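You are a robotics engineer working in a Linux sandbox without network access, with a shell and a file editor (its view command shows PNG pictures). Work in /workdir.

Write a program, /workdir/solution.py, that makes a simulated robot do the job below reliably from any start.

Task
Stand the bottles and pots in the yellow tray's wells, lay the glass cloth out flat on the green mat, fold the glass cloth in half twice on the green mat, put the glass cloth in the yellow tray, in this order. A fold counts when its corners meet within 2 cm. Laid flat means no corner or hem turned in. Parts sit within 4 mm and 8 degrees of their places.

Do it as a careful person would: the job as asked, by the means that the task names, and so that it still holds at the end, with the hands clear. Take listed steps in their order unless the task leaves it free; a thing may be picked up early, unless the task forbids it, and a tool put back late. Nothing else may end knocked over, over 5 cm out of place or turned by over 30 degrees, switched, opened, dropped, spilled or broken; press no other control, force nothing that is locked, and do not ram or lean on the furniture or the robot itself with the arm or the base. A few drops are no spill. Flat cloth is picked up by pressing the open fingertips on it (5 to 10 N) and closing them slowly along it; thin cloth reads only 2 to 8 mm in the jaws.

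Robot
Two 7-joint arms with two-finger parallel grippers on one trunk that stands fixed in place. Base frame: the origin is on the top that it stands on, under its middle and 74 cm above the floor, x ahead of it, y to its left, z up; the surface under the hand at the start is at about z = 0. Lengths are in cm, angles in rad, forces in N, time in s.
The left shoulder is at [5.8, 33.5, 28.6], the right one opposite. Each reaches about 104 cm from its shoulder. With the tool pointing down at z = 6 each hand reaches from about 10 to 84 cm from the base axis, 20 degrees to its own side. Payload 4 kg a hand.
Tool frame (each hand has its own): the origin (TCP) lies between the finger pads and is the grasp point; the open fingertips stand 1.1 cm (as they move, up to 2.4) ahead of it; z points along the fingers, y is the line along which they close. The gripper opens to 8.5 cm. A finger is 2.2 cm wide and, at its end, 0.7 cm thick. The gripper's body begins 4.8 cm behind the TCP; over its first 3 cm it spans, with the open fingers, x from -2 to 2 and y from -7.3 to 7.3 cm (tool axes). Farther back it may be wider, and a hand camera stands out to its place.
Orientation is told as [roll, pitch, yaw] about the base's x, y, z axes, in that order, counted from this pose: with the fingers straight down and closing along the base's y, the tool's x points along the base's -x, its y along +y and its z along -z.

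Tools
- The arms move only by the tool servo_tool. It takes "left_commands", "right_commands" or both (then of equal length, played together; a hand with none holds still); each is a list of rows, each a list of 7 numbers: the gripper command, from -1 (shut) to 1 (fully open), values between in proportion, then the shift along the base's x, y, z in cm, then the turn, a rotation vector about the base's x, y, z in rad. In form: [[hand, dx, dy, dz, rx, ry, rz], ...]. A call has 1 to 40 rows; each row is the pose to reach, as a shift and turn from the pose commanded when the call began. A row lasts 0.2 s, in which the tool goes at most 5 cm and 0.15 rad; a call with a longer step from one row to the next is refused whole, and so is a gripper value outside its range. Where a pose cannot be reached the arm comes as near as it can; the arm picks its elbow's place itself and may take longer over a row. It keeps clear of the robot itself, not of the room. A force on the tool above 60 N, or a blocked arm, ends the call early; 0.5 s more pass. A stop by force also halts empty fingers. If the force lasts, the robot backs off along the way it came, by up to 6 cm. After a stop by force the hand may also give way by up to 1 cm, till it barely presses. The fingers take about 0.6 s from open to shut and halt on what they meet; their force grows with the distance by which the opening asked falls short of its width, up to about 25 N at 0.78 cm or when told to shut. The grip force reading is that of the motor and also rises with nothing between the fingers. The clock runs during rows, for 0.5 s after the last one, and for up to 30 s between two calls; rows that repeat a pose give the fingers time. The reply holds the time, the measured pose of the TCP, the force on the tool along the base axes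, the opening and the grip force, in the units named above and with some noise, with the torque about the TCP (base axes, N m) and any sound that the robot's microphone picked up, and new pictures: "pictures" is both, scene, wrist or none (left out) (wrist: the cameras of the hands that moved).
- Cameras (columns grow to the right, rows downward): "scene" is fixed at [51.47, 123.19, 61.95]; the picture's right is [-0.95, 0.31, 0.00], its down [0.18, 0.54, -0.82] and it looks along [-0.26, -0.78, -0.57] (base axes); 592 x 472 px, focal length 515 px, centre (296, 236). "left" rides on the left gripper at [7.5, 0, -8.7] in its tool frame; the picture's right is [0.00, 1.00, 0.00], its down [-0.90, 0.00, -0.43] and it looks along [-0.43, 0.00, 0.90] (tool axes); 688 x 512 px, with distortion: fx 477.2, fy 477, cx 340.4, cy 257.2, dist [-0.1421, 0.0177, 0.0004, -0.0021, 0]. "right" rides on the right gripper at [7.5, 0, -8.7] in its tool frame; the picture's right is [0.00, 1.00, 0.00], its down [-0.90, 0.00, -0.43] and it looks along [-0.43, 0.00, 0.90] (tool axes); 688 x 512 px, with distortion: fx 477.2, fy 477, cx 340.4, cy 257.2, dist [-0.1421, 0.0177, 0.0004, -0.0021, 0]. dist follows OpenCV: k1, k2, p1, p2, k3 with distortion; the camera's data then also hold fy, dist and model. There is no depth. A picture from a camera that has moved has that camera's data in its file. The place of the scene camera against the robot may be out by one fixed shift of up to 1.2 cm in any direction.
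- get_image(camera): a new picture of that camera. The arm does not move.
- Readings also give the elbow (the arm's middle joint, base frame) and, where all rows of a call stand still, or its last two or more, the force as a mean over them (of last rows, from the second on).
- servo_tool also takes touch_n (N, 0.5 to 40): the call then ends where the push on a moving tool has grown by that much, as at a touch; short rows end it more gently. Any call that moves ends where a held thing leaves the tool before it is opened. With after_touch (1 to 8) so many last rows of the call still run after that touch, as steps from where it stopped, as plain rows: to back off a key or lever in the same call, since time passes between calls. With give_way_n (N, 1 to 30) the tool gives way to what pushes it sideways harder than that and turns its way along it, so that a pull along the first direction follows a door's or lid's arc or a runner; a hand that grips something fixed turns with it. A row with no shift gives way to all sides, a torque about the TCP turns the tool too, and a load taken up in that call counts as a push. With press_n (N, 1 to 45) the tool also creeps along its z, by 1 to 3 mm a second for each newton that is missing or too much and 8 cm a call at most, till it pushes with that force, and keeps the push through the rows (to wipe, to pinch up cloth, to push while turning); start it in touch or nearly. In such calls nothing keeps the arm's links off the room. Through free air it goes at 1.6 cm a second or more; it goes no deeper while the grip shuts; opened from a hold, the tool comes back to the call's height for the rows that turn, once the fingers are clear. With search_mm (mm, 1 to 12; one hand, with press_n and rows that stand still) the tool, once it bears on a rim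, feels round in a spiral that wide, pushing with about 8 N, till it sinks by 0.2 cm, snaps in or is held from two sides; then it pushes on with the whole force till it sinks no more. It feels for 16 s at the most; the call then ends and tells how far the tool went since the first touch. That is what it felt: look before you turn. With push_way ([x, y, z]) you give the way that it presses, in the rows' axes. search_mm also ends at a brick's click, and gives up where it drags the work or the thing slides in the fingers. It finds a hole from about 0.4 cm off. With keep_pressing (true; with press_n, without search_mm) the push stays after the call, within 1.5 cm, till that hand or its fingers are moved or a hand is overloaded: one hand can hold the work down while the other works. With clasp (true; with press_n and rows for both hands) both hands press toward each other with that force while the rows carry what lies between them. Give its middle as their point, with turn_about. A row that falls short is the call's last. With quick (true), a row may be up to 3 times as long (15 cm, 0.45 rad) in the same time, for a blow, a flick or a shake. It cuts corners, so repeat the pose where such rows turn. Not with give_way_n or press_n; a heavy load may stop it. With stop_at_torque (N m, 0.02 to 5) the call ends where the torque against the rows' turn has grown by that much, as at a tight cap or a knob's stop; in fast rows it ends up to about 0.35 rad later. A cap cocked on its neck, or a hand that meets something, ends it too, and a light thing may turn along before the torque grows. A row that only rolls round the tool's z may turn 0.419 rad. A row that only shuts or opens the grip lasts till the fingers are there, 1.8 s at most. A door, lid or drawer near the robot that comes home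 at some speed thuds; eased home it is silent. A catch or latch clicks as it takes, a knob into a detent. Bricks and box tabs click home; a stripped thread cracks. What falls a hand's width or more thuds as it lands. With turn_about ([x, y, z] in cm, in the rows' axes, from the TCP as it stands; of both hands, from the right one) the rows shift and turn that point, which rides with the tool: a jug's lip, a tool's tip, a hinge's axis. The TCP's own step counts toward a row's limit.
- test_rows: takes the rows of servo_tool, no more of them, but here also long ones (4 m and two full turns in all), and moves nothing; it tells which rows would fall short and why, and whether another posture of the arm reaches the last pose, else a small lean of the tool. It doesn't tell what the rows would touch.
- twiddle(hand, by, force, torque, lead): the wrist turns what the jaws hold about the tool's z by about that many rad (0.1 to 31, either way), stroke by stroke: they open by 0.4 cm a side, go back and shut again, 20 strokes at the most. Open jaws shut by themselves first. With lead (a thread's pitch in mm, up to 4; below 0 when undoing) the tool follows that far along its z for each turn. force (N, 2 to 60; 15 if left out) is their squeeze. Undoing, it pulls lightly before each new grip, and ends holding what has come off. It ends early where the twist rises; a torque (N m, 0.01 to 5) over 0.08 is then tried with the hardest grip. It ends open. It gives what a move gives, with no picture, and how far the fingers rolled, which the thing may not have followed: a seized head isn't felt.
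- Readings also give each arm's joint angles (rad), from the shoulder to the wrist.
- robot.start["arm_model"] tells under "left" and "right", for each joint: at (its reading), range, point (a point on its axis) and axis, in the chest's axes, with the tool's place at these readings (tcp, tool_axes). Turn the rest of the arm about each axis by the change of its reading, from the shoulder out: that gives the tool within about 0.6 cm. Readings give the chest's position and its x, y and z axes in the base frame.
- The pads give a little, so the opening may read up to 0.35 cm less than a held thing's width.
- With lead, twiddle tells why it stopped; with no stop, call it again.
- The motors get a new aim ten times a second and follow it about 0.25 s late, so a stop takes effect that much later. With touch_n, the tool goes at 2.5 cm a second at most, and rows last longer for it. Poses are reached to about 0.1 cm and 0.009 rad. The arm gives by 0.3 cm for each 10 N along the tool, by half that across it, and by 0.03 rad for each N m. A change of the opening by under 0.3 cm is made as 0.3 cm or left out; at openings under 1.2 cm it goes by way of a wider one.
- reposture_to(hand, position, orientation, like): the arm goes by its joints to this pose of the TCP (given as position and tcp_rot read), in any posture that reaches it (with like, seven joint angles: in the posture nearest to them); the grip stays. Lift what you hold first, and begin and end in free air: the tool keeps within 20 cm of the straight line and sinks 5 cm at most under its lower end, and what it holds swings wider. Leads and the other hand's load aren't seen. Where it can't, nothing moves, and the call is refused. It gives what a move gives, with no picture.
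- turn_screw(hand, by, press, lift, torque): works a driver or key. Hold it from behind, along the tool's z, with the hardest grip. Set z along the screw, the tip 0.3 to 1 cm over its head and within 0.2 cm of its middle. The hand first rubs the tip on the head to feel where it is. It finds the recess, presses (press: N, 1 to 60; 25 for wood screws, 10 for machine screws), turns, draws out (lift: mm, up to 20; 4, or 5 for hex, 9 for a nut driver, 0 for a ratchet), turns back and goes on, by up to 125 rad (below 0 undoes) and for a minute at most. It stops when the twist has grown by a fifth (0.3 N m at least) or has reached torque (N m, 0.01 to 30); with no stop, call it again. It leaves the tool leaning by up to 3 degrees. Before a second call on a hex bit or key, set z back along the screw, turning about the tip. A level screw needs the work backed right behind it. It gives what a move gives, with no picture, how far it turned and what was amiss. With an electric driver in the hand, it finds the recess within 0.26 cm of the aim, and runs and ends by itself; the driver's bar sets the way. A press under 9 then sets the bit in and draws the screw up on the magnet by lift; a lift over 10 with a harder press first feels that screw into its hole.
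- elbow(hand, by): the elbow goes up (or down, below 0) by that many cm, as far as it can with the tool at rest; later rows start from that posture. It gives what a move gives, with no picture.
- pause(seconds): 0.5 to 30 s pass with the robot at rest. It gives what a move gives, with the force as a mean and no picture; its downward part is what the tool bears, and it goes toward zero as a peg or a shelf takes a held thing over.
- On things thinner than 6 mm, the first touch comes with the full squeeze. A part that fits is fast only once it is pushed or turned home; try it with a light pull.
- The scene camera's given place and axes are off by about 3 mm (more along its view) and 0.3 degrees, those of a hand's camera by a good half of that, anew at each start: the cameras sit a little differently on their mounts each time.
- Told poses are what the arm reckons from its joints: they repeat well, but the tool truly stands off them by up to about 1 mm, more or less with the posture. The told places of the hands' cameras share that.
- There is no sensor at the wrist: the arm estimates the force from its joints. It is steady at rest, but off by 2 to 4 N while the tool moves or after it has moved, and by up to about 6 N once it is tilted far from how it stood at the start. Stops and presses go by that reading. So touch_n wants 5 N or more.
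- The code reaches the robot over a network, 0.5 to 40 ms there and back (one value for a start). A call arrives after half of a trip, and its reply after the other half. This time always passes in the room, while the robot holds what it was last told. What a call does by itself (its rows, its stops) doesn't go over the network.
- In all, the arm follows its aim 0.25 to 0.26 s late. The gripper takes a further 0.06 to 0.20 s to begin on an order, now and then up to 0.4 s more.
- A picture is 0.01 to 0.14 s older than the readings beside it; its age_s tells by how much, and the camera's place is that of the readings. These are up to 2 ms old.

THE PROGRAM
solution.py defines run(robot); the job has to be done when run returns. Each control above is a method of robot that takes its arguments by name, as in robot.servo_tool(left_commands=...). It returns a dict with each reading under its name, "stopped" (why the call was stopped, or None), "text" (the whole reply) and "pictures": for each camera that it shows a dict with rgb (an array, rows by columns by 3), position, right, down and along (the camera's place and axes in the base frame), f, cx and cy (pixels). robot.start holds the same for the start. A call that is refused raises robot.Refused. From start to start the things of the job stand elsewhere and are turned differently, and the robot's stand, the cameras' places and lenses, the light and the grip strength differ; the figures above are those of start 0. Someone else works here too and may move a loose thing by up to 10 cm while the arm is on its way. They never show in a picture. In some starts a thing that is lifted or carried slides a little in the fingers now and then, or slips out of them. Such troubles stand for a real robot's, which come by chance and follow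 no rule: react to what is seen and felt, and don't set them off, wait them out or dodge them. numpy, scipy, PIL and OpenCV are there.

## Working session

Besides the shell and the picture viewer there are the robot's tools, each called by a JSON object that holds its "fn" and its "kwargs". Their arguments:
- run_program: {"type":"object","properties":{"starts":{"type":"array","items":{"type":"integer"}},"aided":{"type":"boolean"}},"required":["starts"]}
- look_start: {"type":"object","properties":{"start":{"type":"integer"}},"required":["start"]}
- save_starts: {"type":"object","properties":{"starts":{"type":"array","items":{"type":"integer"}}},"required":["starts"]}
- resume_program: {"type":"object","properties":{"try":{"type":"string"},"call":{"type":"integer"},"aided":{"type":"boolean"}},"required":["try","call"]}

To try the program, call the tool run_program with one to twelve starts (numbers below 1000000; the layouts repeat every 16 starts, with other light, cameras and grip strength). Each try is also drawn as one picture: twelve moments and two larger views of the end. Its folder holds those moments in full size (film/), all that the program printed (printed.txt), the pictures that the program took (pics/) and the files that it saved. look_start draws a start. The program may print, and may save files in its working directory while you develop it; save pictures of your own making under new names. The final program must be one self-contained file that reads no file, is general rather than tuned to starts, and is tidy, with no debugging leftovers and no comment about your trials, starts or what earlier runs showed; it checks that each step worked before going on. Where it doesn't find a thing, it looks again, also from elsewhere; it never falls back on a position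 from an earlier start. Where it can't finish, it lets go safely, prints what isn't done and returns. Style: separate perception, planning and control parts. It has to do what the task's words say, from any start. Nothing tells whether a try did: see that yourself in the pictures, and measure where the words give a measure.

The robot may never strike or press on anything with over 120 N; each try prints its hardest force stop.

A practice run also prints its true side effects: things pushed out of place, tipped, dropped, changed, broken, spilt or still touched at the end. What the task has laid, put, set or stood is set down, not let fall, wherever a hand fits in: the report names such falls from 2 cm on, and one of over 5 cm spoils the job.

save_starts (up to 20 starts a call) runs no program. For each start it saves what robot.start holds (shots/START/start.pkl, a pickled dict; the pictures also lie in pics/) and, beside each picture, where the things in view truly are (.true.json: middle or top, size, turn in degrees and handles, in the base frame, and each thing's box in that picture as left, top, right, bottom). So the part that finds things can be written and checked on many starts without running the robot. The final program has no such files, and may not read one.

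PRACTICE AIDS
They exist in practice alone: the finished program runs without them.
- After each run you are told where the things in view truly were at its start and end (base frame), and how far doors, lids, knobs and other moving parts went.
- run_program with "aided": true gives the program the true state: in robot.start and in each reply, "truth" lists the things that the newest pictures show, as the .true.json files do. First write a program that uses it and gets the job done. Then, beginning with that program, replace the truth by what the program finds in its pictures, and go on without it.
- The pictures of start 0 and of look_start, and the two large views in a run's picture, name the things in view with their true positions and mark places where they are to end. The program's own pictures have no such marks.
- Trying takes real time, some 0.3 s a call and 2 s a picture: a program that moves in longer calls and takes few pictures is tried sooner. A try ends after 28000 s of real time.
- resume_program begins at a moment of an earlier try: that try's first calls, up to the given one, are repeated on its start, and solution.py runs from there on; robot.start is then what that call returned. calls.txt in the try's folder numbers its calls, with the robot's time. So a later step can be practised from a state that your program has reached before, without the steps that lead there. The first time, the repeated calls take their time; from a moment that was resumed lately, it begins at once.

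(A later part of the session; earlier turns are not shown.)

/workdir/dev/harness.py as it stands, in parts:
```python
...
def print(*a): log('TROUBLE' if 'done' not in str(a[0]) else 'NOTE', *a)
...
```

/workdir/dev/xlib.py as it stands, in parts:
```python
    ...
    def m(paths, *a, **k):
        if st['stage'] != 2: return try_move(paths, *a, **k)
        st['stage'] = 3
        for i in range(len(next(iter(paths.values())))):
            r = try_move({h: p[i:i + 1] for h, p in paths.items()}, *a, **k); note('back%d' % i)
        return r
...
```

```bash
cd /workdir; cat src/30_perception.py
```

```text
# ======================================================================================
# Perception
# ======================================================================================

# Colours are told as log(red / green) and log(blue / green), less those of the mat.
CLOTH_HUE = np.array([0.30, 0.17])
WOOD_HUE = np.array([0.44, -0.04])
USUAL_MAT_COLOUR = np.array([-0.28, -0.22, 4.75])


# Where the middle of the instruction board's foot may be, in the mat's frame.
BOARD_PLACES = [Frame(np.array([x, y]), yaw)
                for x in np.arange(-31, -20, 0.7) for y in np.arange(-14, 16) for yaw in np.arange(-2, 3) * 0.05]


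class Grid:
    """A raster over the bench: rows run along x, columns along y."""

    def __init__(self, low, high, step):
        self.origin, self.step = np.array(low, float), step
        self.xy = np.stack(np.meshgrid(*[np.arange(a, b, step) for a, b in zip(low, high)], indexing='ij'), -1)

    @classmethod
    def around(cls, centre, reach, step):
        return cls(np.asarray(centre) - reach, np.asarray(centre) + reach, step)

    def to_xy(self, pixel):
        return self.origin + np.asarray(pixel, float)[..., ::-1] * self.step

    def to_pixel(self, xy):
        return ((np.asarray(xy, float)[..., :2] - self.origin) / self.step)[..., ::-1]

    def disc(self, radius):
        n = 2 * int(round(radius / self.step)) + 1
        return cv2.getStructuringElement(cv2.MORPH_ELLIPSE, (n, n))

    def value_at(self, image, xy):
        col, row = np.moveaxis(np.round(self.to_pixel(xy)).astype(int), -1, 0)
        return image[np.clip(row, 0, image.shape[0] - 1), np.clip(col, 0, image.shape[1] - 1)]


def remounted(eye, axes, error):
    """A camera's place and axes after a shift and a turn on its mount, both in the picture's axes."""
    return eye + error[:3] @ axes, Rotation.from_rotvec(error[3:6]).as_matrix() @ axes


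class View:
    """One picture with its camera. It keeps track of the pixels that the robot itself hides."""

    def __init__(self, picture, mount_error=np.zeros(6)):
        self.rgb = np.ascontiguousarray(picture['rgb'], np.uint8)
        axes = nearest_rotation(np.array([picture[k] for k in ('right', 'down', 'along')], float))
        self.eye, self.axes = remounted(np.array(picture['position'], float), axes, mount_error)
        self.focal = np.array([picture['f'], picture.get('fy', picture['f'])], float)
        self.centre = np.array([picture['cx'], picture['cy']], float)
        self.dist = np.array(picture.get('dist', np.zeros(5)), float)
        self.clear = np.ones(self.rgb.shape[:2], np.uint8)
        logs = np.log(cv2.GaussianBlur(self.rgb.astype(np.float32), (0, 0), 0.7) + 4)
        self.colour = np.dstack([logs[..., 0] - logs[..., 1], logs[..., 2] - logs[..., 1], logs[..., 1]])

    def project(self, points):
        c = (np.asarray(points, float) - self.eye) @ self.axes.T
        x, y = np.moveaxis(c[..., :2] / np.maximum(c[..., 2:], 1e-3), -1, 0)
        r2 = np.minimum(x * x + y * y, 1.6)
        k1, k2, p1, p2, k3 = self.dist[:5]
        scale = 1 + r2 * (k1 + r2 * (k2 + r2 * k3))
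        bent = np.stack([x * scale + 2 * p1 * x * y + p2 * (r2 + 2 * x * x),
                         y * scale + 2 * p2 * x * y + p1 * (r2 + 2 * y * y)], -1)
        return np.clip(bent * self.focal + self.centre, -5000, 5000)

    def lift(self, xy, z_from, z_to):
        """Where the line of sight through a point at one height passes another height."""
        return self.eye[:2] + (xy - self.eye[:2]) * (self.eye[2] - z_to) / (self.eye[2] - z_from)

    def top_map(self, grid, z):
        """Hues and brightness on the level plane at z, and which cells of it are seen."""
        pixel = self.project(np.dstack([grid.xy, np.full(grid.xy.shape[:2], z)])).astype(np.float32)
        colour = cv2.remap(self.colour, pixel, None, cv2.INTER_LINEAR, borderMode=cv2.BORDER_REPLICATE)
        return colour, cv2.remap(self.clear, pixel, None, cv2.INTER_NEAREST) > 0

    def hide(self, balls, depth=np.inf):
        """Marks as unseen what lies behind those balls (rows of x, y, z, radius) that are nearer than depth."""
        ring = np.linspace(0, 2 * np.pi, 12, endpoint=False)[:, None]
        for *centre, radius in balls:
            sight = centre - self.eye
            distance = norm(sight)
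            if sight @ self.axes[2] < 0.4 * distance or not 1.3 * radius < distance < depth + radius:
                continue
            across = unit(np.cross(sight, self.axes[1]))
            spokes = np.cos(ring) * across + np.sin(ring) * np.cross(sight / distance, across)
            rim = centre + 1.04 * radius / np.sqrt(1 - (radius / distance) ** 2) * spokes
            cv2.fillConvexPoly(self.clear, cv2.convexHull(np.round(self.project(rim)).astype(np.int32)), 0)

    def green_colour(self):
        """The mat's colour in this picture, if enough of it shows."""
        green = (self.clear > 0) & (self.colour[..., 0] < -0.15) & (self.colour[..., 1] < -0.04)
        return np.median(self.colour[green], axis=0) if green.mean() > 0.03 else None

    def balance(self, mat_colour):
        """Takes the camera's colour cast out; what is blown out counts as white."""
        self.colour = (self.colour - mat_colour).astype(np.float32)
        self.colour[self.rgb[..., 1] > 247, :2] = CLOTH_HUE


def is_green(colour):
    return norm(colour[..., :2]) < 0.17


def is_yellow(colour):
    return (colour[..., 1] < -0.33) & (np.abs(colour[..., 0] - 0.48) < 0.2)


def woodiness(colour):
    """0 for the hue of white things, 1 for the hue of the bench."""
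    span = WOOD_HUE - CLOTH_HUE
    return (colour[..., :2] - CLOTH_HUE) @ span / (span @ span)


def is_white(colour):
    return (norm(colour[..., :2] - CLOTH_HUE) < 0.16) & (colour[..., 2] > -0.7)


def is_wood(colour):
    return norm(colour[..., :2] - WOOD_HUE) < 0.13


def largest_patch(mask):
    count, labels, stats, _ = cv2.connectedComponentsWithStats(mask.astype(np.uint8))
    return labels == 1 + np.argmax(stats[1:, cv2.CC_STAT_AREA]) if count > 1 else mask


def border_of(patch, seen, grid):
    """Points on a patch's outer border, and whether each has a free view on both sides."""
    contour = max(cv2.findContours(patch.astype(np.uint8), cv2.RETR_EXTERNAL, cv2.CHAIN_APPROX_NONE)[0], key=len)
    points = grid.to_xy(contour[:, 0])
    free = cv2.erode(seen.astype(np.uint8), grid.disc(0.5), borderValue=0)
    return points, grid.value_at(free, points) > 0


def find_rectangle(member, seen, grid, size, levels=(lambda xy: xy,)):
    """The frame of a rectangle of known size that a partly hidden patch fills, or None. For a thing
    with height, the levels take the patch's border to its foot and to its top."""
    patch = largest_patch(cv2.morphologyEx((member & seen).astype(np.uint8), cv2.MORPH_OPEN, grid.disc(0.25)))
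    if patch.sum() * grid.step ** 2 < 0.25 * size[0] * size[1]:
        return None
    points, free = border_of(patch, seen, grid)
    votes = cv2.resize(np.where(patch, 1.0, -1.0 * seen).astype(np.float32), None, fx=0.25, fy=0.25,
                       interpolation=cv2.INTER_AREA)
    window = Grid.around((0, 0), norm(size) / 2, 4 * grid.step)
    best = (-np.inf, None)
    for yaw in np.arange(-np.pi / 2, np.pi / 2, 0.05):
        inside = box_distance(Frame(np.zeros(2), yaw).to_local(window.xy), size / 2) < 0
        _, score, _, where = cv2.minMaxLoc(cv2.filter2D(votes, -1, inside.astype(np.float32),
                                                        borderType=cv2.BORDER_CONSTANT))
        best = max(best, (score, (*grid.to_xy(4 * np.array(where) + 1.5), yaw)), key=lambda item: item[0])

    def misfit(v):
        return np.min([box_distance(Frame(v[:2], v[2]).to_local(level(points[free])), size / 2) for level in levels], 0)

    if free.sum() * grid.step < size[1]:
        return None
    fit = least_squares(misfit, best[1], loss='cauchy', f_scale=0.25, x_scale=[1, 1, 0.05])
    return Frame(fit.x[:2], fit.x[2]) if np.mean(np.abs(fit.fun) < 0.5) > 0.5 else None


def find_mat(view):
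    grid = Grid.around(view.eye[:2] - [15, 0], np.array([45, 55]), 0.2)
    colour, seen = view.top_map(grid, MAT_TOP)
    mat = find_rectangle(is_green(colour), seen, grid, np.array([MAT_SIDE, MAT_SIDE]))
    return mat and Frame(mat.origin, wrap(4 * mat.yaw) / 4)


def find_bench_edge(view, mat):
    """The x at which the bench ends beyond the mat."""
    grid = Grid(mat.origin + [MAT_SIDE / 2 + 0.5, -15], mat.origin + [MAT_SIDE / 2 + 15, 15], 0.1)
    colour, seen = view.top_map(grid, 0.0)
    hue = np.median(colour[..., :2], axis=1)
    off_bench = (norm(hue - np.median(hue[3:15], axis=0)) > 0.07) | (seen.mean(1) < 0.5)
    off_bench[:10] = False
    return grid.xy[np.argmax(off_bench) if off_bench.any() else -1, 0, 0]


def board_votes(view, mat):
    """How well the picture agrees with each of BOARD_PLACES: the face pale, the bench round it bare."""
    local = Grid((-2.75, -BOARD_WIDTH / 2 - 3.5), (2, BOARD_WIDTH / 2 + 4), 1.0).xy.reshape(-1, 2)
    on_face = (local[:, 0] < 0) & (np.abs(local[:, 1]) < BOARD_WIDTH / 2)
    spots = np.array([mat.to_base(place.to_base(local)) for place in BOARD_PLACES])
    heights = np.broadcast_to(np.where(on_face, -local[:, 0] * np.tan(BOARD_SLOPE), 0), spots.shape[:2])
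    pale = np.pad(np.where(is_wood(view.colour) | is_green(view.colour), -1, is_white(view.colour)) * view.clear.astype(int), 1)
    pixel = np.clip(np.round(view.project(np.dstack([spots, heights]))).astype(int) + 1, 0, np.array(pale.shape[::-1]) - 1)
    return pale[pixel[..., 1], pixel[..., 0]] @ np.where(on_face, 1, -1)


def circle_scores(view, grid, z, radius, bright):
    """How clearly (0 to 1) a level circle, bright or dark, shows round each cell. Of a bright
    one, a cap, the rim away from the camera counts most."""
    colour, seen = view.top_map(grid, z)
    shade = colour[..., 2] + colour[..., 1].clip(max=CLOTH_HUE[1]) if bright else -colour[..., 2]
    slope = np.stack(np.gradient(cv2.GaussianBlur(shade.astype(np.float32), (0, 0), max(0.04 / grid.step, 0.6)), grid.step), -1)
    slope *= (seen / (norm(slope) + 1.0))[..., None]
    reach = int((radius + 0.2) / grid.step) + 1
    offset = np.stack(np.mgrid[-reach:reach + 1, -reach:reach + 1], -1) * grid.step
    outward = offset / (norm(offset)[..., None] + 1e-9)
    weight = np.exp(-0.5 * ((norm(offset) - radius) / max(0.05, 0.6 * grid.step)) ** 2)
    if bright:
        weight *= np.where(outward @ unit(grid.xy.mean((0, 1)) - view.eye[:2]) > -0.35, 1.0, 0.15)
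    kernel = (-weight[..., None] * outward / weight.sum()).astype(np.float32)
    return sum(cv2.filter2D(slope[..., k].astype(np.float32), -1, kernel[..., k], borderType=cv2.BORDER_CONSTANT)
               for k in (0, 1))


def find_circle(view, guess, z, radius, bright, search):
    """The centre of a clear circle near the guess, or None."""
    grid = Grid.around(guess, radius + search + 0.3, 0.03)
    score = np.where(norm(grid.xy - guess) > search, -1, circle_scores(view, grid, z, radius, bright))
    peak = np.unravel_index(np.argmax(score), score.shape)
    if score[peak] < 0.36 or norm(grid.xy[peak] - guess) > search - 0.05:
        return None
    near = np.maximum(score - 0.93 * score[peak], 0) * (norm(grid.xy - grid.xy[peak]) < 0.2)
    return (grid.xy * near[..., None]).sum((0, 1)) / near.sum()


def find_well(view, kind, guess, search=1.2):
    return find_circle(view, guess, TRAY_TOP - 0.05, kind.well_radius, False, search)


def find_cap(view, kind, guess, floor=0.0, search=1.2):
    centre = find_circle(view, guess, floor + kind.height - 0.05, kind.cap_radius - 0.03, True, search)
    if centre is None:
        return None
    colour, seen = view.top_map(Grid.around(centre, 0.55 * kind.cap_radius, 0.1), floor + kind.height)
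    return centre if seen.mean() > 0.3 and is_white(colour)[seen].mean() > 0.8 else None


def find_tray(view):
    """The tray's frame; of the two ways round, that in which its recess shows where it should."""
    grid = Grid.around(view.eye[:2] - [15, 0], np.array([40, 45]), 0.15)
    colour, seen = view.top_map(grid, TRAY_TOP)
    yellow = cv2.morphologyEx(is_yellow(colour).astype(np.uint8), cv2.MORPH_CLOSE, grid.disc(0.6)) > 0
    if yellow.any():
        hull = cv2.convexHull(cv2.findNonZero(largest_patch(yellow).astype(np.uint8)))
        covered = cv2.dilate(is_white(colour).astype(np.uint8), grid.disc(0.6))
        yellow |= cv2.fillConvexPoly(np.zeros_like(covered), hull, 1) & covered > 0
    tray = find_rectangle(yellow, seen, grid, TRAY_SIZE, (lambda xy: xy, lambda xy: view.lift(xy, TRAY_TOP, 0.1)))
    if tray is None or grid.value_at(seen, tray.to_base(Grid.around((0, 0), TRAY_SIZE / 2, 1.0).xy)).mean() < 0.75:
        return None

    def unevenness(frame):
        spots = frame.to_base([(-10.8, y) for y in np.arange(-9.5, 9.5, 0.15)])
        values = grid.value_at(colour, spots)[grid.value_at(seen, spots)]
        return norm(np.diff(values[::3], axis=0)).mean() if len(values) > 20 else 0.03

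    return max(tray, Frame(tray.origin, wrap(tray.yaw + np.pi)), key=unevenness)


def is_body(colour, kind):
    hue, want = colour[..., :2] - CLOTH_HUE, np.array(kind.hue)
    along = hue @ unit(want)
    return (along > 0.2 * norm(want) + 0.42 * (want[1] < 0)) & (np.abs(cross2(hue, unit(want))) < 0.08 + 0.22 * along)


def body_share(view, kind, xy):
    """How much of the side that a container at xy turns to the camera has that container's colour."""
    angles, heights = np.meshgrid(heading(view.eye[:2] - xy) + np.linspace(-1, 1, 15), np.linspace(0.3, kind.shoulder, 24))
    side = np.dstack([xy[0] + kind.radius * np.cos(angles), xy[1] + kind.radius * np.sin(angles), heights])
    colour = cv2.remap(view.colour, view.project(side).astype(np.float32), None, cv2.INTER_LINEAR)
    return is_body(colour, kind).mean()


def find_standing(view, kind, on_bench, cloth):
    """Where a container stands: a white cap of its size over a body of its colour."""
    grid = Grid.around(view.eye[:2] - [18, 0], np.array([34, 42]), 0.12)
    colour, seen = view.top_map(grid, kind.height)
    disc = grid.disc(0.75 * kind.cap_radius).astype(np.float32)
    white = cv2.filter2D((is_white(colour) & seen).astype(np.float32), -1, disc / disc.sum())
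    score = circle_scores(view, grid, kind.height, kind.cap_radius, True) * ((white > 0.85) & on_bench(grid.xy))
    for _ in range(6):
        peak = np.unravel_index(np.argmax(score), score.shape)
        if score[peak] < 0.3:
            break
        xy = find_cap(view, kind, grid.xy[peak], search=0.6)
        if xy is not None and not (cloth and cloth.distance(xy) < -2) and body_share(view, kind, xy) > (0.1 if kind.hue[1] < 0 else 0.03):
            return xy
        score[norm(grid.xy - grid.xy[peak]) < 2 * kind.cap_radius] = 0
    return None


def find_bare_spots(view, near, on_bench):
    """Spots with a hand's breadth of bare mat or bare bench round them, the nearest first."""
    grid = Grid.around(near, 27.0, 0.5)
    colour, seen = view.top_map(grid, MAT_TOP)
    seen &= on_bench(grid.xy)
    bare = sum(cv2.erode(cv2.medianBlur((kind & seen).astype(np.uint8), 3), grid.disc(4.5), borderValue=0)
               for kind in (is_green(colour), is_wood(colour)))
    return sorted(grid.xy[::6, ::6][bare[::6, ::6] > 0], key=lambda spot: norm(spot - near))


def mount_error_from(views, tray):
    """How a hand camera sits on its mount, from views of the wells from far and from opposite sides
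    near by, and the tray's frame that goes with it. None if the wells don't show."""
    sightings = [(view, kind, find_well(view, kind, tray.to_base(kind.well_at), 1.5))
                 for view in views for kind in CONTAINERS]
    sightings = [s for s in sightings if s[2] is not None]
    if min(sum(s[0] is view for s in sightings) for view in views) < 2:
        return None

    def misfit(v):
        frame, errors = Frame(v[6:8], v[8]), [0.1 * v[:3], 4 * v[3:6]]
        for view, kind, centre in sightings:
            eye, axes = remounted(view.eye, view.axes, v)
            sight = view.axes @ (at(centre, TRAY_TOP) - view.eye) @ axes
            seen = eye[:2] + sight[:2] * (TRAY_TOP - eye[2]) / sight[2]
            errors.append((seen - frame.to_base(kind.well_at)) * 25 / norm(sight))
        return np.concatenate(errors)

    fit = least_squares(misfit, np.r_[np.zeros(6), tray.origin, tray.yaw], loss='soft_l1', f_scale=0.05, x_scale='jac')
    return (fit.x[:6], Frame(fit.x[6:8], fit.x[8])) if np.abs(fit.fun[6:]).mean() < 0.08 else None
```

```bash
cd /workdir; ls runs/071_start64/pics | grep left.png | tr '\n' ' '; python3 - <<'E'
import cv2,glob,numpy as np
fs=sorted(glob.glob('runs/071_start64/pics/*_left.png'))
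sel=[f for f in fs if any(k in f for k in ('113_','122_','136_'))]
ims=[cv2.imread(f) for f in sel]
fl=sorted(glob.glob('runs/071_start64/film/*'))
print(fl)
cv2.imwrite('/tmp/m.png',np.hstack(ims))
E
```

```text
000_left.png 009_left.png 012_left.png 015_left.png 018_left.png 026_left.png 031_left.png 035_left.png 039_left.png 042_left.png 051_left.png 070_left.png 073_left.png 077_left.png 080_left.png 087_left.png 098_left.png 101_left.png 104_left.png 113_left.png 122_left.png 126_left.png 130_left.png 136_left.png 145_left.png 150_left.png 154_left.png 157_left.png 165_left.png 176_left.png 178_left.png 180_left.png 182_left.png 186_left.png 188_left.png 190_left.png 193_left.png 195_left.png 199_left.png 202_left.png 204_left.png 206_left.png 209_left.png 212_left.png 214_left.png 216_left.png 218_left.png 223_left.png 225_left.png 227_left.png 229_left.png 232_left.png 235_left.png 237_left.png 239_left.png 241_left.png 246_left.png 248_left.png 250_left.png 253_left.png 256_left.png 259_left.png 261_left.png 263_left.png 265_left.png 270_left.png 272_left.png 274_left.png 276_left.png 280_left.png 282_left.png 284_left.png 286_left.png 288_left.png 293_left.png 295_left.png 297_left.png 299_left.png 302_left.png 305_left.png 307_left.png 309_left.png 311_left.png 315_left.png 318_left.png 320_left.png 322_left.png 325_left.png 327_left.png 329_left.png 332_left.png 334_left.png 338_left.png 340_left.png 342_left.png 344_left.png 347_left.png 350_left.png 352_left.png 354_left.png 356_left.png ['runs/071_start64/film/00_0s.png', 'runs/071_start64/film/01_24s.png', 'runs/071_start64/film/02_64s.png', 'runs/071_start64/film/03_105s.png', 'runs/071_start64/film/04_139s.png', 'runs/071_start64/film/05_176s.png', 'runs/071_start64/film/06_237s.png', 'runs/071_start64/film/07_300s.png',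 'runs/071_start64/film/08_375s.png', 'runs/071_start64/film/09_476s.png', 'runs/071_start64/film/10_641s.png', 'runs/071_start64/film/11_765s.png']
```

View /tmp/m.png

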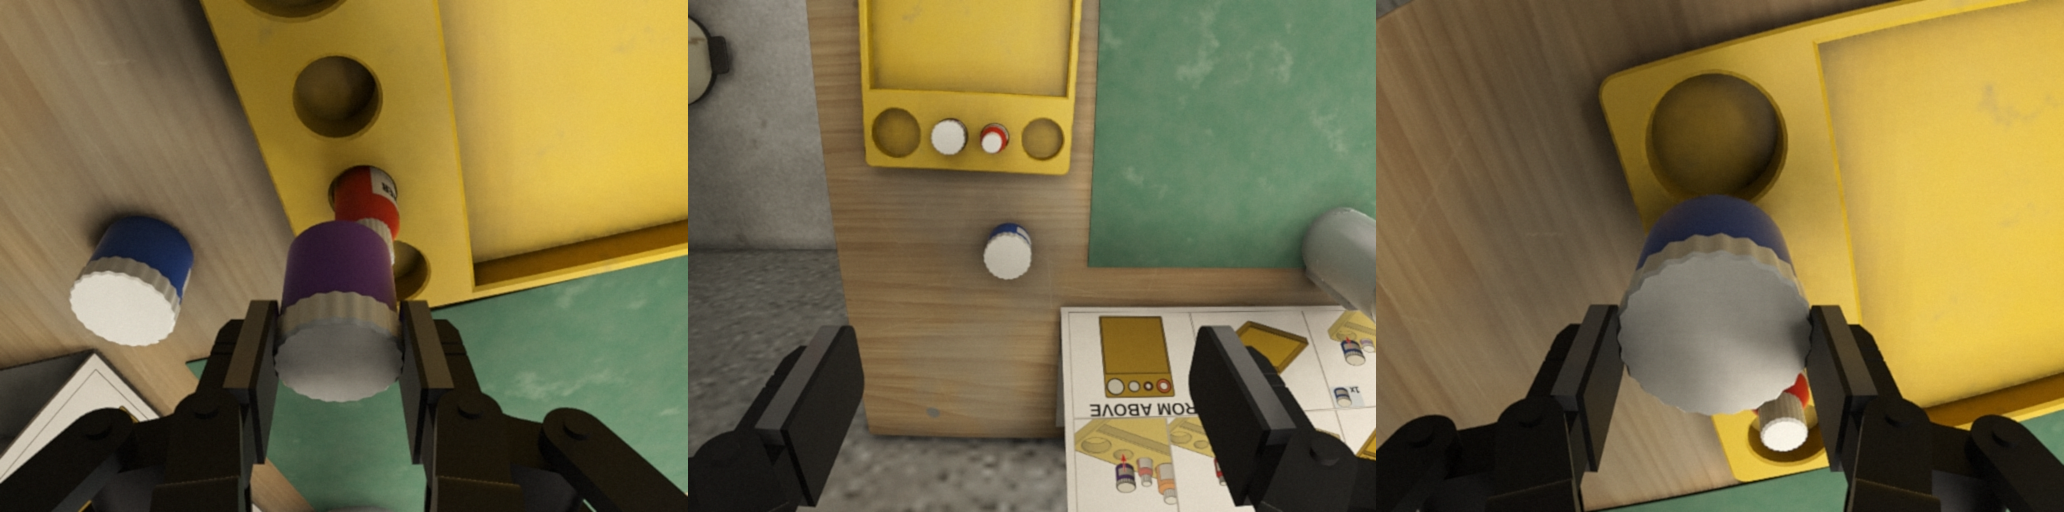

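```bash
cd /workdir; python3 - <<'E'
import cv2,glob,numpy as np
fs=sorted(glob.glob('runs/071_start64/pics/*_left.png'))
sel=[f for f in fs if any(k in f for k in ('145_','165_','176_','190_','193_','195_'))]
ims=[cv2.imread(f) for f in sel]
cv2.imwrite('/tmp/m.png',np.vstack([np.hstack(ims[:3]),np.hstack(ims[3:])]))
E
sed -n 1,200p src/40_planning.py
```

```text
# ======================================================================================
# Planning: the arms, the room, and ways through it
# ======================================================================================

SAFE_HEIGHT = 20.0


def fill_box(low, high, radius):
    """Balls (rows of x, y, z, radius) that fill a box."""
    ticks = [np.linspace(a + radius, b - radius, max(1, int(np.ceil((b - a) / radius)) - 1)) for a, b in zip(low, high)]
    centres = np.stack(np.meshgrid(*ticks), -1).reshape(-1, 3)
    return np.c_[centres, np.full(len(centres), radius)]


def fill_rod(a, b, radius):
    centres = np.linspace(a, b, int(norm(np.subtract(b, a)) / 2.5) + 2)
    return np.c_[centres, np.full(len(centres), radius)]


def placed(balls, pose):
    return np.c_[pose[0] + balls[:, :3] @ pose[1].T, balls[:, 3]]


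def gap_between(some, others):
    return (cdist(some[:, :3], others[:, :3]) - some[:, 3:] - others[:, 3]).min()


def finger_balls(opening):
    """The fingers and their links, in the tool frame."""
    inner, tip = opening / 2, fingertip_reach(opening)
    one = np.vstack([fill_box((-1.15, inner - 0.05, tip - 4.0), (1.15, inner + 0.85, tip + 0.05), 0.45),
                     fill_box((-1.0, inner + 0.2, tip - 4.0), (1.0, inner + 1.6, tip - 1.6), 0.7),
                     fill_box((-1.9, inner - 0.2, tip - 6.4), (1.9, inner + 2.8, tip - 3.9), 0.9)])
    return np.vstack([one, one * [1, -1, 1, 1]])


HAND_BODY = np.vstack([fill_box((-2, -7.3, -9.0), (2, 7.3, -4.8), 1.5),
                       fill_box((3, -2.4, -12.5), (10.2, 2.4, -7.0), 1.5),
                       fill_box((3, -4.8, -20.0), (10.2, 4.8, -14.5), 2.0),
                       fill_box((-7, -2.5, -12.5), (-3, 2.5, -8.0), 1.5),
                       fill_rod((0, 0, -11.5), (0, 0, -31.0), 4.7)])


def hand_balls(pose, opening):
    return placed(np.vstack([finger_balls(opening), HAND_BODY]), pose)


class Arm:
    """The kinematics of one arm."""

    def __init__(self, start, hand):
        model = start['arm_model'][hand]
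        chest, origin = np.array(start['chest axes'], float).T, np.array(start['chest position'], float)
        self.low, self.high = np.array(model['range']).T + [[0.03], [-0.03]]
        self.points = np.array(model['point']) @ chest.T + origin
        self.pivots = np.array([unit(a) for a in model['axis']]) @ chest.T
        self.tool = (chest @ model['tcp'] + origin, nearest_rotation(chest @ np.array(model['tool_axes']).T))
        self.tool, self.points, self.pivots = self.forward(-np.array(model['at']))
        self.base = self.points[0, :2]

    def forward(self, joints):
        """The tool's pose, and a point on each joint's axis with that axis."""
        axes, shift = np.eye(3), np.zeros(3)
        points, pivots = np.zeros((7, 3)), np.zeros((7, 3))
        for i, step in enumerate(Rotation.from_rotvec(self.pivots * np.asarray(joints)[:, None]).as_matrix()):
            points[i], pivots[i] = axes @ self.points[i] + shift, axes @ self.pivots[i]
            axes = axes @ step
            shift = points[i] - axes @ self.points[i]
        return (axes @ self.tool[0] + shift, axes @ self.tool[1]), points, pivots

    def follow(self, pose, joints):
        """The joints with which the arm, moving as little as it can, comes to the pose, or None."""
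        joints = np.array(joints, float)
        for _ in range(15):
            (position, axes), points, pivots = self.forward(joints)
            error = np.r_[(pose[0] - position) / 30, turn_between(axes, pose[1])]
            if norm(error) < 2e-3:
                return joints if np.all((self.low < joints) & (joints < self.high)) else None
            jacobian = np.vstack([np.cross(pivots, position - points).T / 30, pivots.T])
            step = jacobian.T @ np.linalg.solve(jacobian @ jacobian.T + 1e-3 * np.eye(6), error)
            joints = joints + step * min(1, 0.4 / np.abs(step).max())
        return None

    def posture(self, pose):
        """The joints that reach the pose with the elbow at its highest, or None."""
        upper, lower = norm(self.points[3] - self.points[1]), norm(self.points[5] - self.points[3])
        span = pose[0] - pose[1][:, 2] * norm(self.tool[0] - self.points[5]) - at(self.base, self.points[1, 2])
        bend = (span @ span - upper ** 2 - lower ** 2) / (2 * upper * lower)
        if not np.cos(self.high[3]) < bend < 0.97:
            return None
        elbow = np.arccos(bend)
        shoulder = np.arctan2(norm(span[:2]), span[2]) - np.arctan2(lower * np.sin(elbow), upper + lower * bend)
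        joints = np.array([heading(span) * np.sign(self.pivots[0, 2]), shoulder, 0, elbow, 0, 0, 0])
        (_, axes), _, pivots = self.forward(joints)
        wrist = nearest_rotation(np.column_stack([np.cross(pivots[5], pivots[4]), pivots[5], pivots[4]]))
        a, b, c = Rotation.from_matrix(wrist.T @ pose[1] @ axes.T @ wrist).as_euler('ZYZ')
        if abs(a) > np.pi / 2:
            a, b, c = wrap(a + np.pi), -b, wrap(c + np.pi)
        joints[4:] = a, b, c * np.sign(pivots[6] @ pivots[4])
        if np.any(joints < self.low) or np.any(joints > self.high):
            return None
        return self.follow(pose, joints)

    def column_balls(self):
        return fill_rod(at(self.base, 1.0), at(self.base, self.points[1, 2]), 4.9)

    def link_balls(self, joints):
        points = self.forward(joints)[1]
        return np.vstack([fill_rod(points[1], points[3], 5.6), fill_rod(points[3], points[5], 5.2)])

    def balls(self, joints, opening):
        return np.vstack([self.link_balls(joints), hand_balls(self.forward(joints)[0], opening)])


class Room:
    """What is known of the bench and the things on it, as room to keep clear of."""

    def __init__(self, arms):
        self.arms = arms
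        self.mat = None
        self.bench_edge = None
        self.board_votes = np.zeros(len(BOARD_PLACES))
        self.tray = None
        self.cloth = None
        self.standing = {}   # container: (x, y, z) of its foot
        self.tried_holds = []   # (place, hold) of each attempt to take a container
        self.parking = {hand: (at(arms[hand].base + out, 30), hand_axes(np.pi)) for hand, out in zip(HANDS, ([34, 22], [32, -12]))}
        self.parked = {hand: arms[hand].posture(pose) for hand, pose in self.parking.items()}

    def surface(self, xy):
        return MAT_TOP if np.abs(self.mat.to_local(xy)).max() < MAT_SIDE / 2 else 0.0

    def well_foot(self, kind):
        return at(self.tray.to_base(kind.well_at), TRAY_FLOOR)

    def fixed_distance(self, p):
        """Distance from the camera pole between the arms, and from the wall and the instruction
        board behind the mat."""
        pole = segment_distance(p, (0, 0, 8), (-13, 0, 75)) - 2.2
        foot = np.maximum(segment_distance(p[..., :2], (-0.5, 0), (-10, 0)) - 5.8, p[..., 2] - 11)
        if self.mat is None:
            return np.minimum(pole, foot)
        local, z = self.mat.to_local(p), p[..., 2]
        ahead, aside = np.moveaxis(BOARD_PLACES[np.argmax(self.board_votes)].to_local(local), -1, 0)
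        board = np.maximum.reduce([(ahead - 0.5) * np.sin(BOARD_SLOPE) + z * np.cos(BOARD_SLOPE),
                                   np.abs(aside) - BOARD_WIDTH / 2 - 1, z - BOARD_HEIGHT])
        return np.minimum.reduce([pole, foot, board, local[..., 0] + WALL_BEHIND_MAT])

    def on_bench(self, xy):
        free = self.fixed_distance(np.concatenate([xy, np.zeros_like(xy[..., :1])], -1)) > 0
        if self.tray is not None:
            free &= box_distance(self.tray.to_local(xy), TRAY_SIZE / 2) > 0
        return free & (xy[..., 0] < self.bench_edge)

    def cloth_ground(self, xy):
        ahead, aside = np.moveaxis(self.mat.to_local(xy), -1, 0)
        return (xy[..., 0] < self.bench_edge - 0.3) & (ahead > -MAT_SIDE / 2) & (aside < 52) & (norm(xy) > 7)

    def clearance(self, balls, skip=None):
        p, gaps = balls[:, :3], []
        if self.tray is not None:
            local = self.tray.to_local(p)
            gaps.append(np.maximum(box_distance(np.c_[local, p[:, 2]], np.r_[TRAY_SIZE / 2, TRAY_TOP - 0.6]),
                                   -box_distance(local - RECESS_AT, RECESS_SIDE / 2)))
        for kind, foot in self.standing.items():
            if kind is not skip:
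                off = norm(p[:, :2] - foot[:2])
                for radius, top in ((kind.radius, kind.shoulder + 0.4), (kind.cap_radius, kind.height)):
                    gaps.append(box_distance(np.c_[off, p[:, 2] - foot[2]], (radius, top)))
        return float((np.minimum.reduce(gaps + [self.fixed_distance(p)]) - balls[:, 3]).min())

    def hand_clearance(self, pose, opening, skip=None):
        """The gap between a hand and the room, the arms' columns included."""
        balls = hand_balls(pose, opening)
        columns = [(segment_distance(balls[:, :3], at(arm.base), at(arm.base, arm.points[1, 2])) - balls[:, 3]).min() - 6.0
                   for arm in self.arms.values()]
        return min(self.clearance(balls, skip), *columns)

    def swing_is_clear(self, hand, start, end, other_arm):
        """Whether the straight way between two postures keeps well off everything."""
        for joints in np.linspace(start, end, 3 + int(np.abs(end - start).max() / 0.15))[1:-1]:
            balls = self.arms[hand].balls(joints, OPEN)
            if self.clearance(balls) < 1.5 or (balls[:, 2] - balls[:, 3]).min() < 9 or gap_between(balls, other_arm) < 0:
                return False
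        return True

    def postures_along(self, hand, poses, joints):
        """The joints at each pose in turn, or None where the arm cannot follow with its links clear."""
        arm, postures = self.arms[hand], []
        for pose in poses:
            joints = None if joints is None else arm.follow(pose, joints)
            if joints is None or abs(joints[2]) > 1.0 or self.clearance(arm.link_balls(joints)) < 2:
                return None
            postures.append(joints)
        return postures

    def can_follow(self, hand, poses):
        return self.postures_along(hand, poses, self.arms[hand].posture(poses[0])) is not None

    def arms_apart(self, postures, opening):
```

View /tmp/m.png

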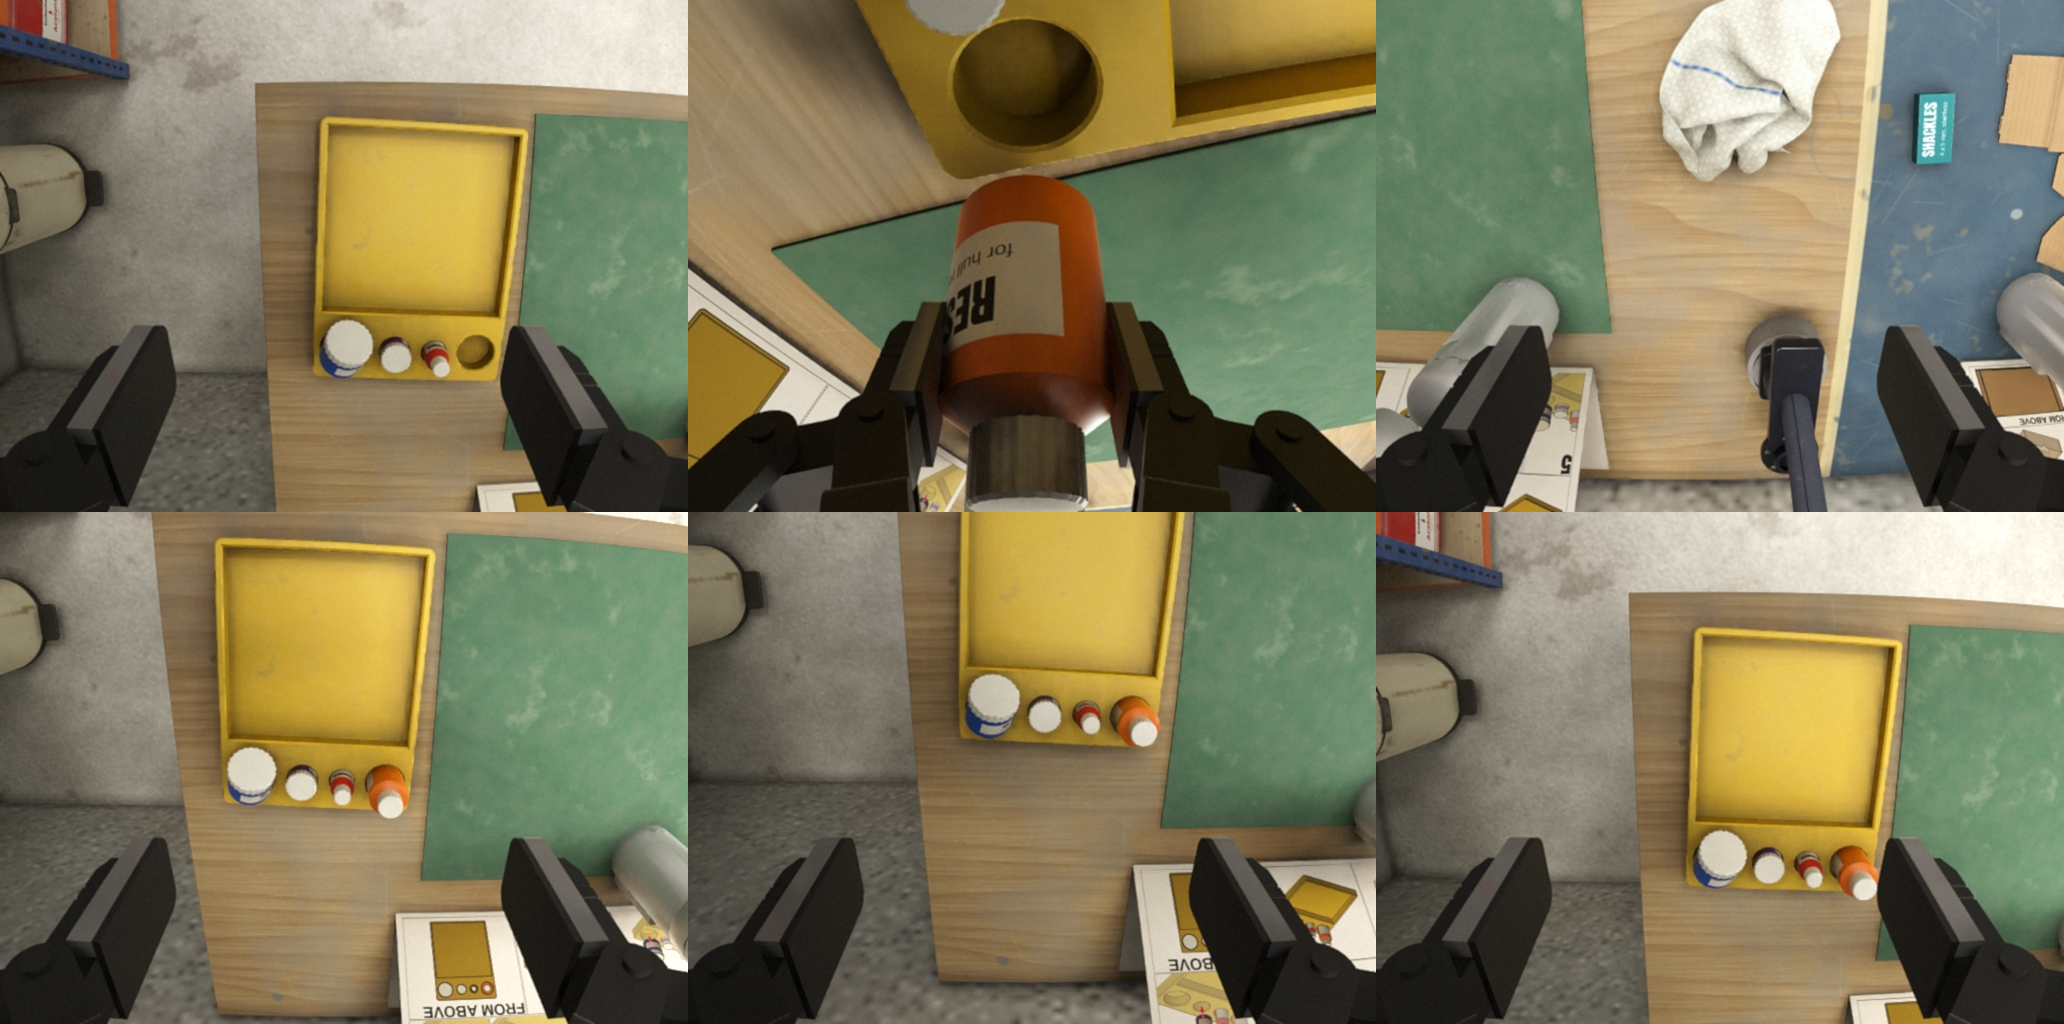

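```bash
cd /workdir; sed -n 200,324p src/40_planning.py; sed -n 60,110p dev/harness.py | grep -n "def resumed" -A22; grep -n "def resumed" -A22 dev/harness.py; cat dev/t_full.py
```

```text
    def arms_apart(self, postures, opening):
        return gap_between(*(self.arms[hand].balls(postures[hand], opening) for hand in HANDS))


def between(start, end, step=3.0, step_turn=0.25):
    """Poses along the straight way from one pose to another, the first left out."""
    count = max(1, int(np.ceil(max(norm(end[0] - start[0]) / step, norm(turn_between(start[1], end[1])) / step_turn))))
    return [blend(start, end, share) for share in np.arange(1, count + 1) / count]


def through(poses):
    """Poses close together along the straight ways through the given ones."""
    return poses[:1] + [pose for leg in zip(poses, poses[1:]) for pose in between(*leg, 5.0)]


def raised(pose, by):
    return pose[0] + by * UP, pose[1]


def shifted(pose, by):
    return pose[0] + at(by), pose[1]


def backed(pose, by):
    return pose[0] - by * pose[1][:, 2], pose[1]


def at_safe_height(pose):
    return raised(pose, max(0.0, SAFE_HEIGHT - pose[0][2]))


def wrist_twist(arm, xy, yaw):
    """A hand's yaw, counted from the middle of the wrist's range at that place."""
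    return wrap(yaw - heading(xy - arm.base) - np.pi)


# ======================================================================================
# Planning: bottles and pots
# ======================================================================================

Hold = namedtuple('Hold', 'yaw lean')


def holding_pose(kind, foot, hold):
    """The tool's pose when it holds a container that stands at foot."""
    axes = hand_axes(hold.yaw, hold.lean)
    ahead = fingertip_reach(kind.grip_width) - 1.25 + 0.9 * abs(np.sin(hold.lean))
    return foot + kind.grip_height * UP - ahead * axes[:, 2], axes


def best_hold(room, hand, kind, foot, lean, opening, enough):
    """The roomiest hold with that lean on a container at foot, with its cost, or None. One that has
    been tried there again and again counts for less."""
    arm, found = room.arms[hand], []
    for yaw in room.tray.yaw + np.arange(24) * np.pi / 12:
        twist, pose = abs(wrist_twist(arm, foot[:2], yaw)), holding_pose(kind, foot, Hold(yaw, lean))
        if twist < 2.5 and arm.posture(pose) is not None:
            gap = min(room.hand_clearance(backed(pose, by), opening, kind) for by in (0, 2, 5, 11))
            if gap > 0.13 * enough:
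                repeats = sum(norm(xy - foot[:2]) < 2 and old.lean == lean and abs(wrap(old.yaw - yaw)) < 0.4 for xy, old in room.tried_holds)
                found.append((2 * max(0, enough - gap) + 0.3 * twist + 1.5 * max(0, repeats - 1), Hold(yaw, lean)))
    for cost, hold in sorted(found):
        pose = holding_pose(kind, foot, hold)
        over = backed(pose, 11)
        if room.can_follow(hand, between(at_safe_height(over), over) + between(over, raised(pose, -0.5))):
            return cost, hold
    return None


def plan_holds(room, hand, kind, foot, goal):
    """How to take a container, and how to hold it at its goal: (take, put, opening) or None."""
    plans = []
    for lean in (0.0, -0.25, 0.25, -0.45, 0.45, -0.6, -0.8):
        put = best_hold(room, hand, kind, goal, lean, kind.grip_width + 1.2, 0.8)
        for spare in (3.0, 1.6):
            opening = min(OPEN, kind.grip_width + spare)
            take = put and best_hold(room, hand, kind, foot, lean, opening, 2.0)
            if take and plan_carry(room, hand, kind, foot, take[1], goal, put[1]):
                plans.append((take[0] + put[0] + 4 * abs(lean) + 0.3 * (3 - spare), take[1], put[1], opening))
                if take[0] < 0.8:
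                    break
        if plans and min(plans)[0] < 1.3 + 4 * abs(lean):
            break
    return min(plans)[1:] if plans else None


def carrying_height(room, kind, xy, hold):
    """The least height at which a held container passes a place with room to spare, or else the roomiest
    one; and the room that it lacks there."""
    over_cloth = room.cloth is not None and room.cloth.distance(xy) < 3 + kind.radius
    over_tray = box_distance(room.tray.to_local(xy), TRAY_SIZE / 2) < 1 + kind.radius
    lacks = {}
    for z in np.arange(7.5 if over_cloth else TRAY_TOP + 2.4 if over_tray else 1.5, 16):
        foot = at(xy, z)
        load = np.c_[np.linspace(foot, foot + kind.height * UP, 4) + kind.radius * UP, np.full(4, kind.radius)]
        load[0] = (*(foot + 0.6 * kind.radius * UP), 1.2 * kind.radius)
        lacks[z] = max(0.4 - room.clearance(load, kind), 1.0 - room.hand_clearance(holding_pose(kind, foot, hold), kind.grip_width, kind))
        if lacks[z] < 0:
            break
    return min(lacks.items(), key=lambda item: item[1] + 0.03 * item[0] * (item[1] > 0))


def plan_carry(room, hand, kind, start, take, goal, put):
    """Poses that take an upright container round the arm's column, no higher than the things on the
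    way ask for. They end where the camera sees the goal beside the container."""
    arm, end = room.arms[hand], goal + at(direction(put.yaw) * (kind.radius + 1.0), 4.5)
    (near, far), angles = [norm(p[:2] - arm.base) for p in (start, end)], [heading(p[:2] - arm.base) for p in (start, end)]
    twists = wrist_twist(arm, start[:2], take.yaw), wrist_twist(arm, end[:2], put.yaw)
    shares = np.linspace(0, 1, int(max(abs(angles[1] - angles[0]) * 35 + abs(far - near), 14 * abs(twists[1] - twists[0])) / 2.5) + 3)
    headings = angles[0] + shares * (angles[1] - angles[0])
    holds = [Hold(yaw, take.lean) for yaw in headings + np.pi + twists[0] + shares * (twists[1] - twists[0])]
    for bulge in (0, 6, 12, -6, -12, 20):
        spots = arm.base + (direction(headings) * (near + shares * (far - near) + bulge * np.abs(np.sin(np.pi * shares)) ** 0.7)).T
        heights, lacks = zip(*(carrying_height(room, kind, xy, hold) for xy, hold in zip(spots, holds)))
        if max(lacks) > 0.75:
            continue
        heights = [max(z - 1.5 * max(0, abs(i - k) - 1) for k, z in enumerate(heights)) for i in range(len(shares))]
        heights[-1] = max(heights[-1], end[2])
        poses = [holding_pose(kind, at(xy, z), hold) for xy, z, hold in zip(spots, heights, holds)]
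        postures = room.postures_along(hand, poses, arm.posture(poses[0]))
        if postures and all(room.arms_apart({**room.parked, hand: joints}, kind.grip_width) > 3 for joints in postures[::2]):
            return poses
    return None


118:def resumed(robot, mat, mount=(0, 0, 0)):
119-    spy = Spy(robot); scout = Scout(Rig(spy)); room = scout.room
120-    room.mat = Frame(np.array(mat, float), 0); room.bench_edge = mat[0] + 24; room.tray = Frame(np.array(mat) + [5, 34.5], 0)
121-    room.board_votes[[i for i, p in enumerate(BOARD_PLACES) if abs(p.origin[0] + 26.1) < .3 and p.origin[1] == 2 and p.yaw == 0][0]] = 1
122-    scout.packed = set(CONTAINERS)
123-    for k in CONTAINERS: room.standing[k] = room.well_foot(k)
124-    scout.rig.mount_error['left'] = np.r_[mount, 0, 0, 0][:6]
125-    log('BEGUN')
126-    return scout
127-
128-def gaps():
129-    c = np.array(truth('glass cloth').get('own_corners', np.zeros((4, 3))))
130-    return np.sort(cdist(c, c)[np.triu_indices(4, 1)]), c[:, 2]
131-_let_go = Folder.let_go
132-def _spy_let_go(self, hands):
133-    _let_go(self, hands)
134-    if SNAPS:
135-        for h in hands: snap(self.rig, h, 'risen-' + h[0])
136-Folder.let_go = _spy_let_go
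137-SNAPS = False
138-trace(Folder, 'folds_seen', 9, lambda a, r: 'gaps %s z %s' % gaps())
139-
140-_iron = Folder.iron
CLOTH_TRIES = 42
```

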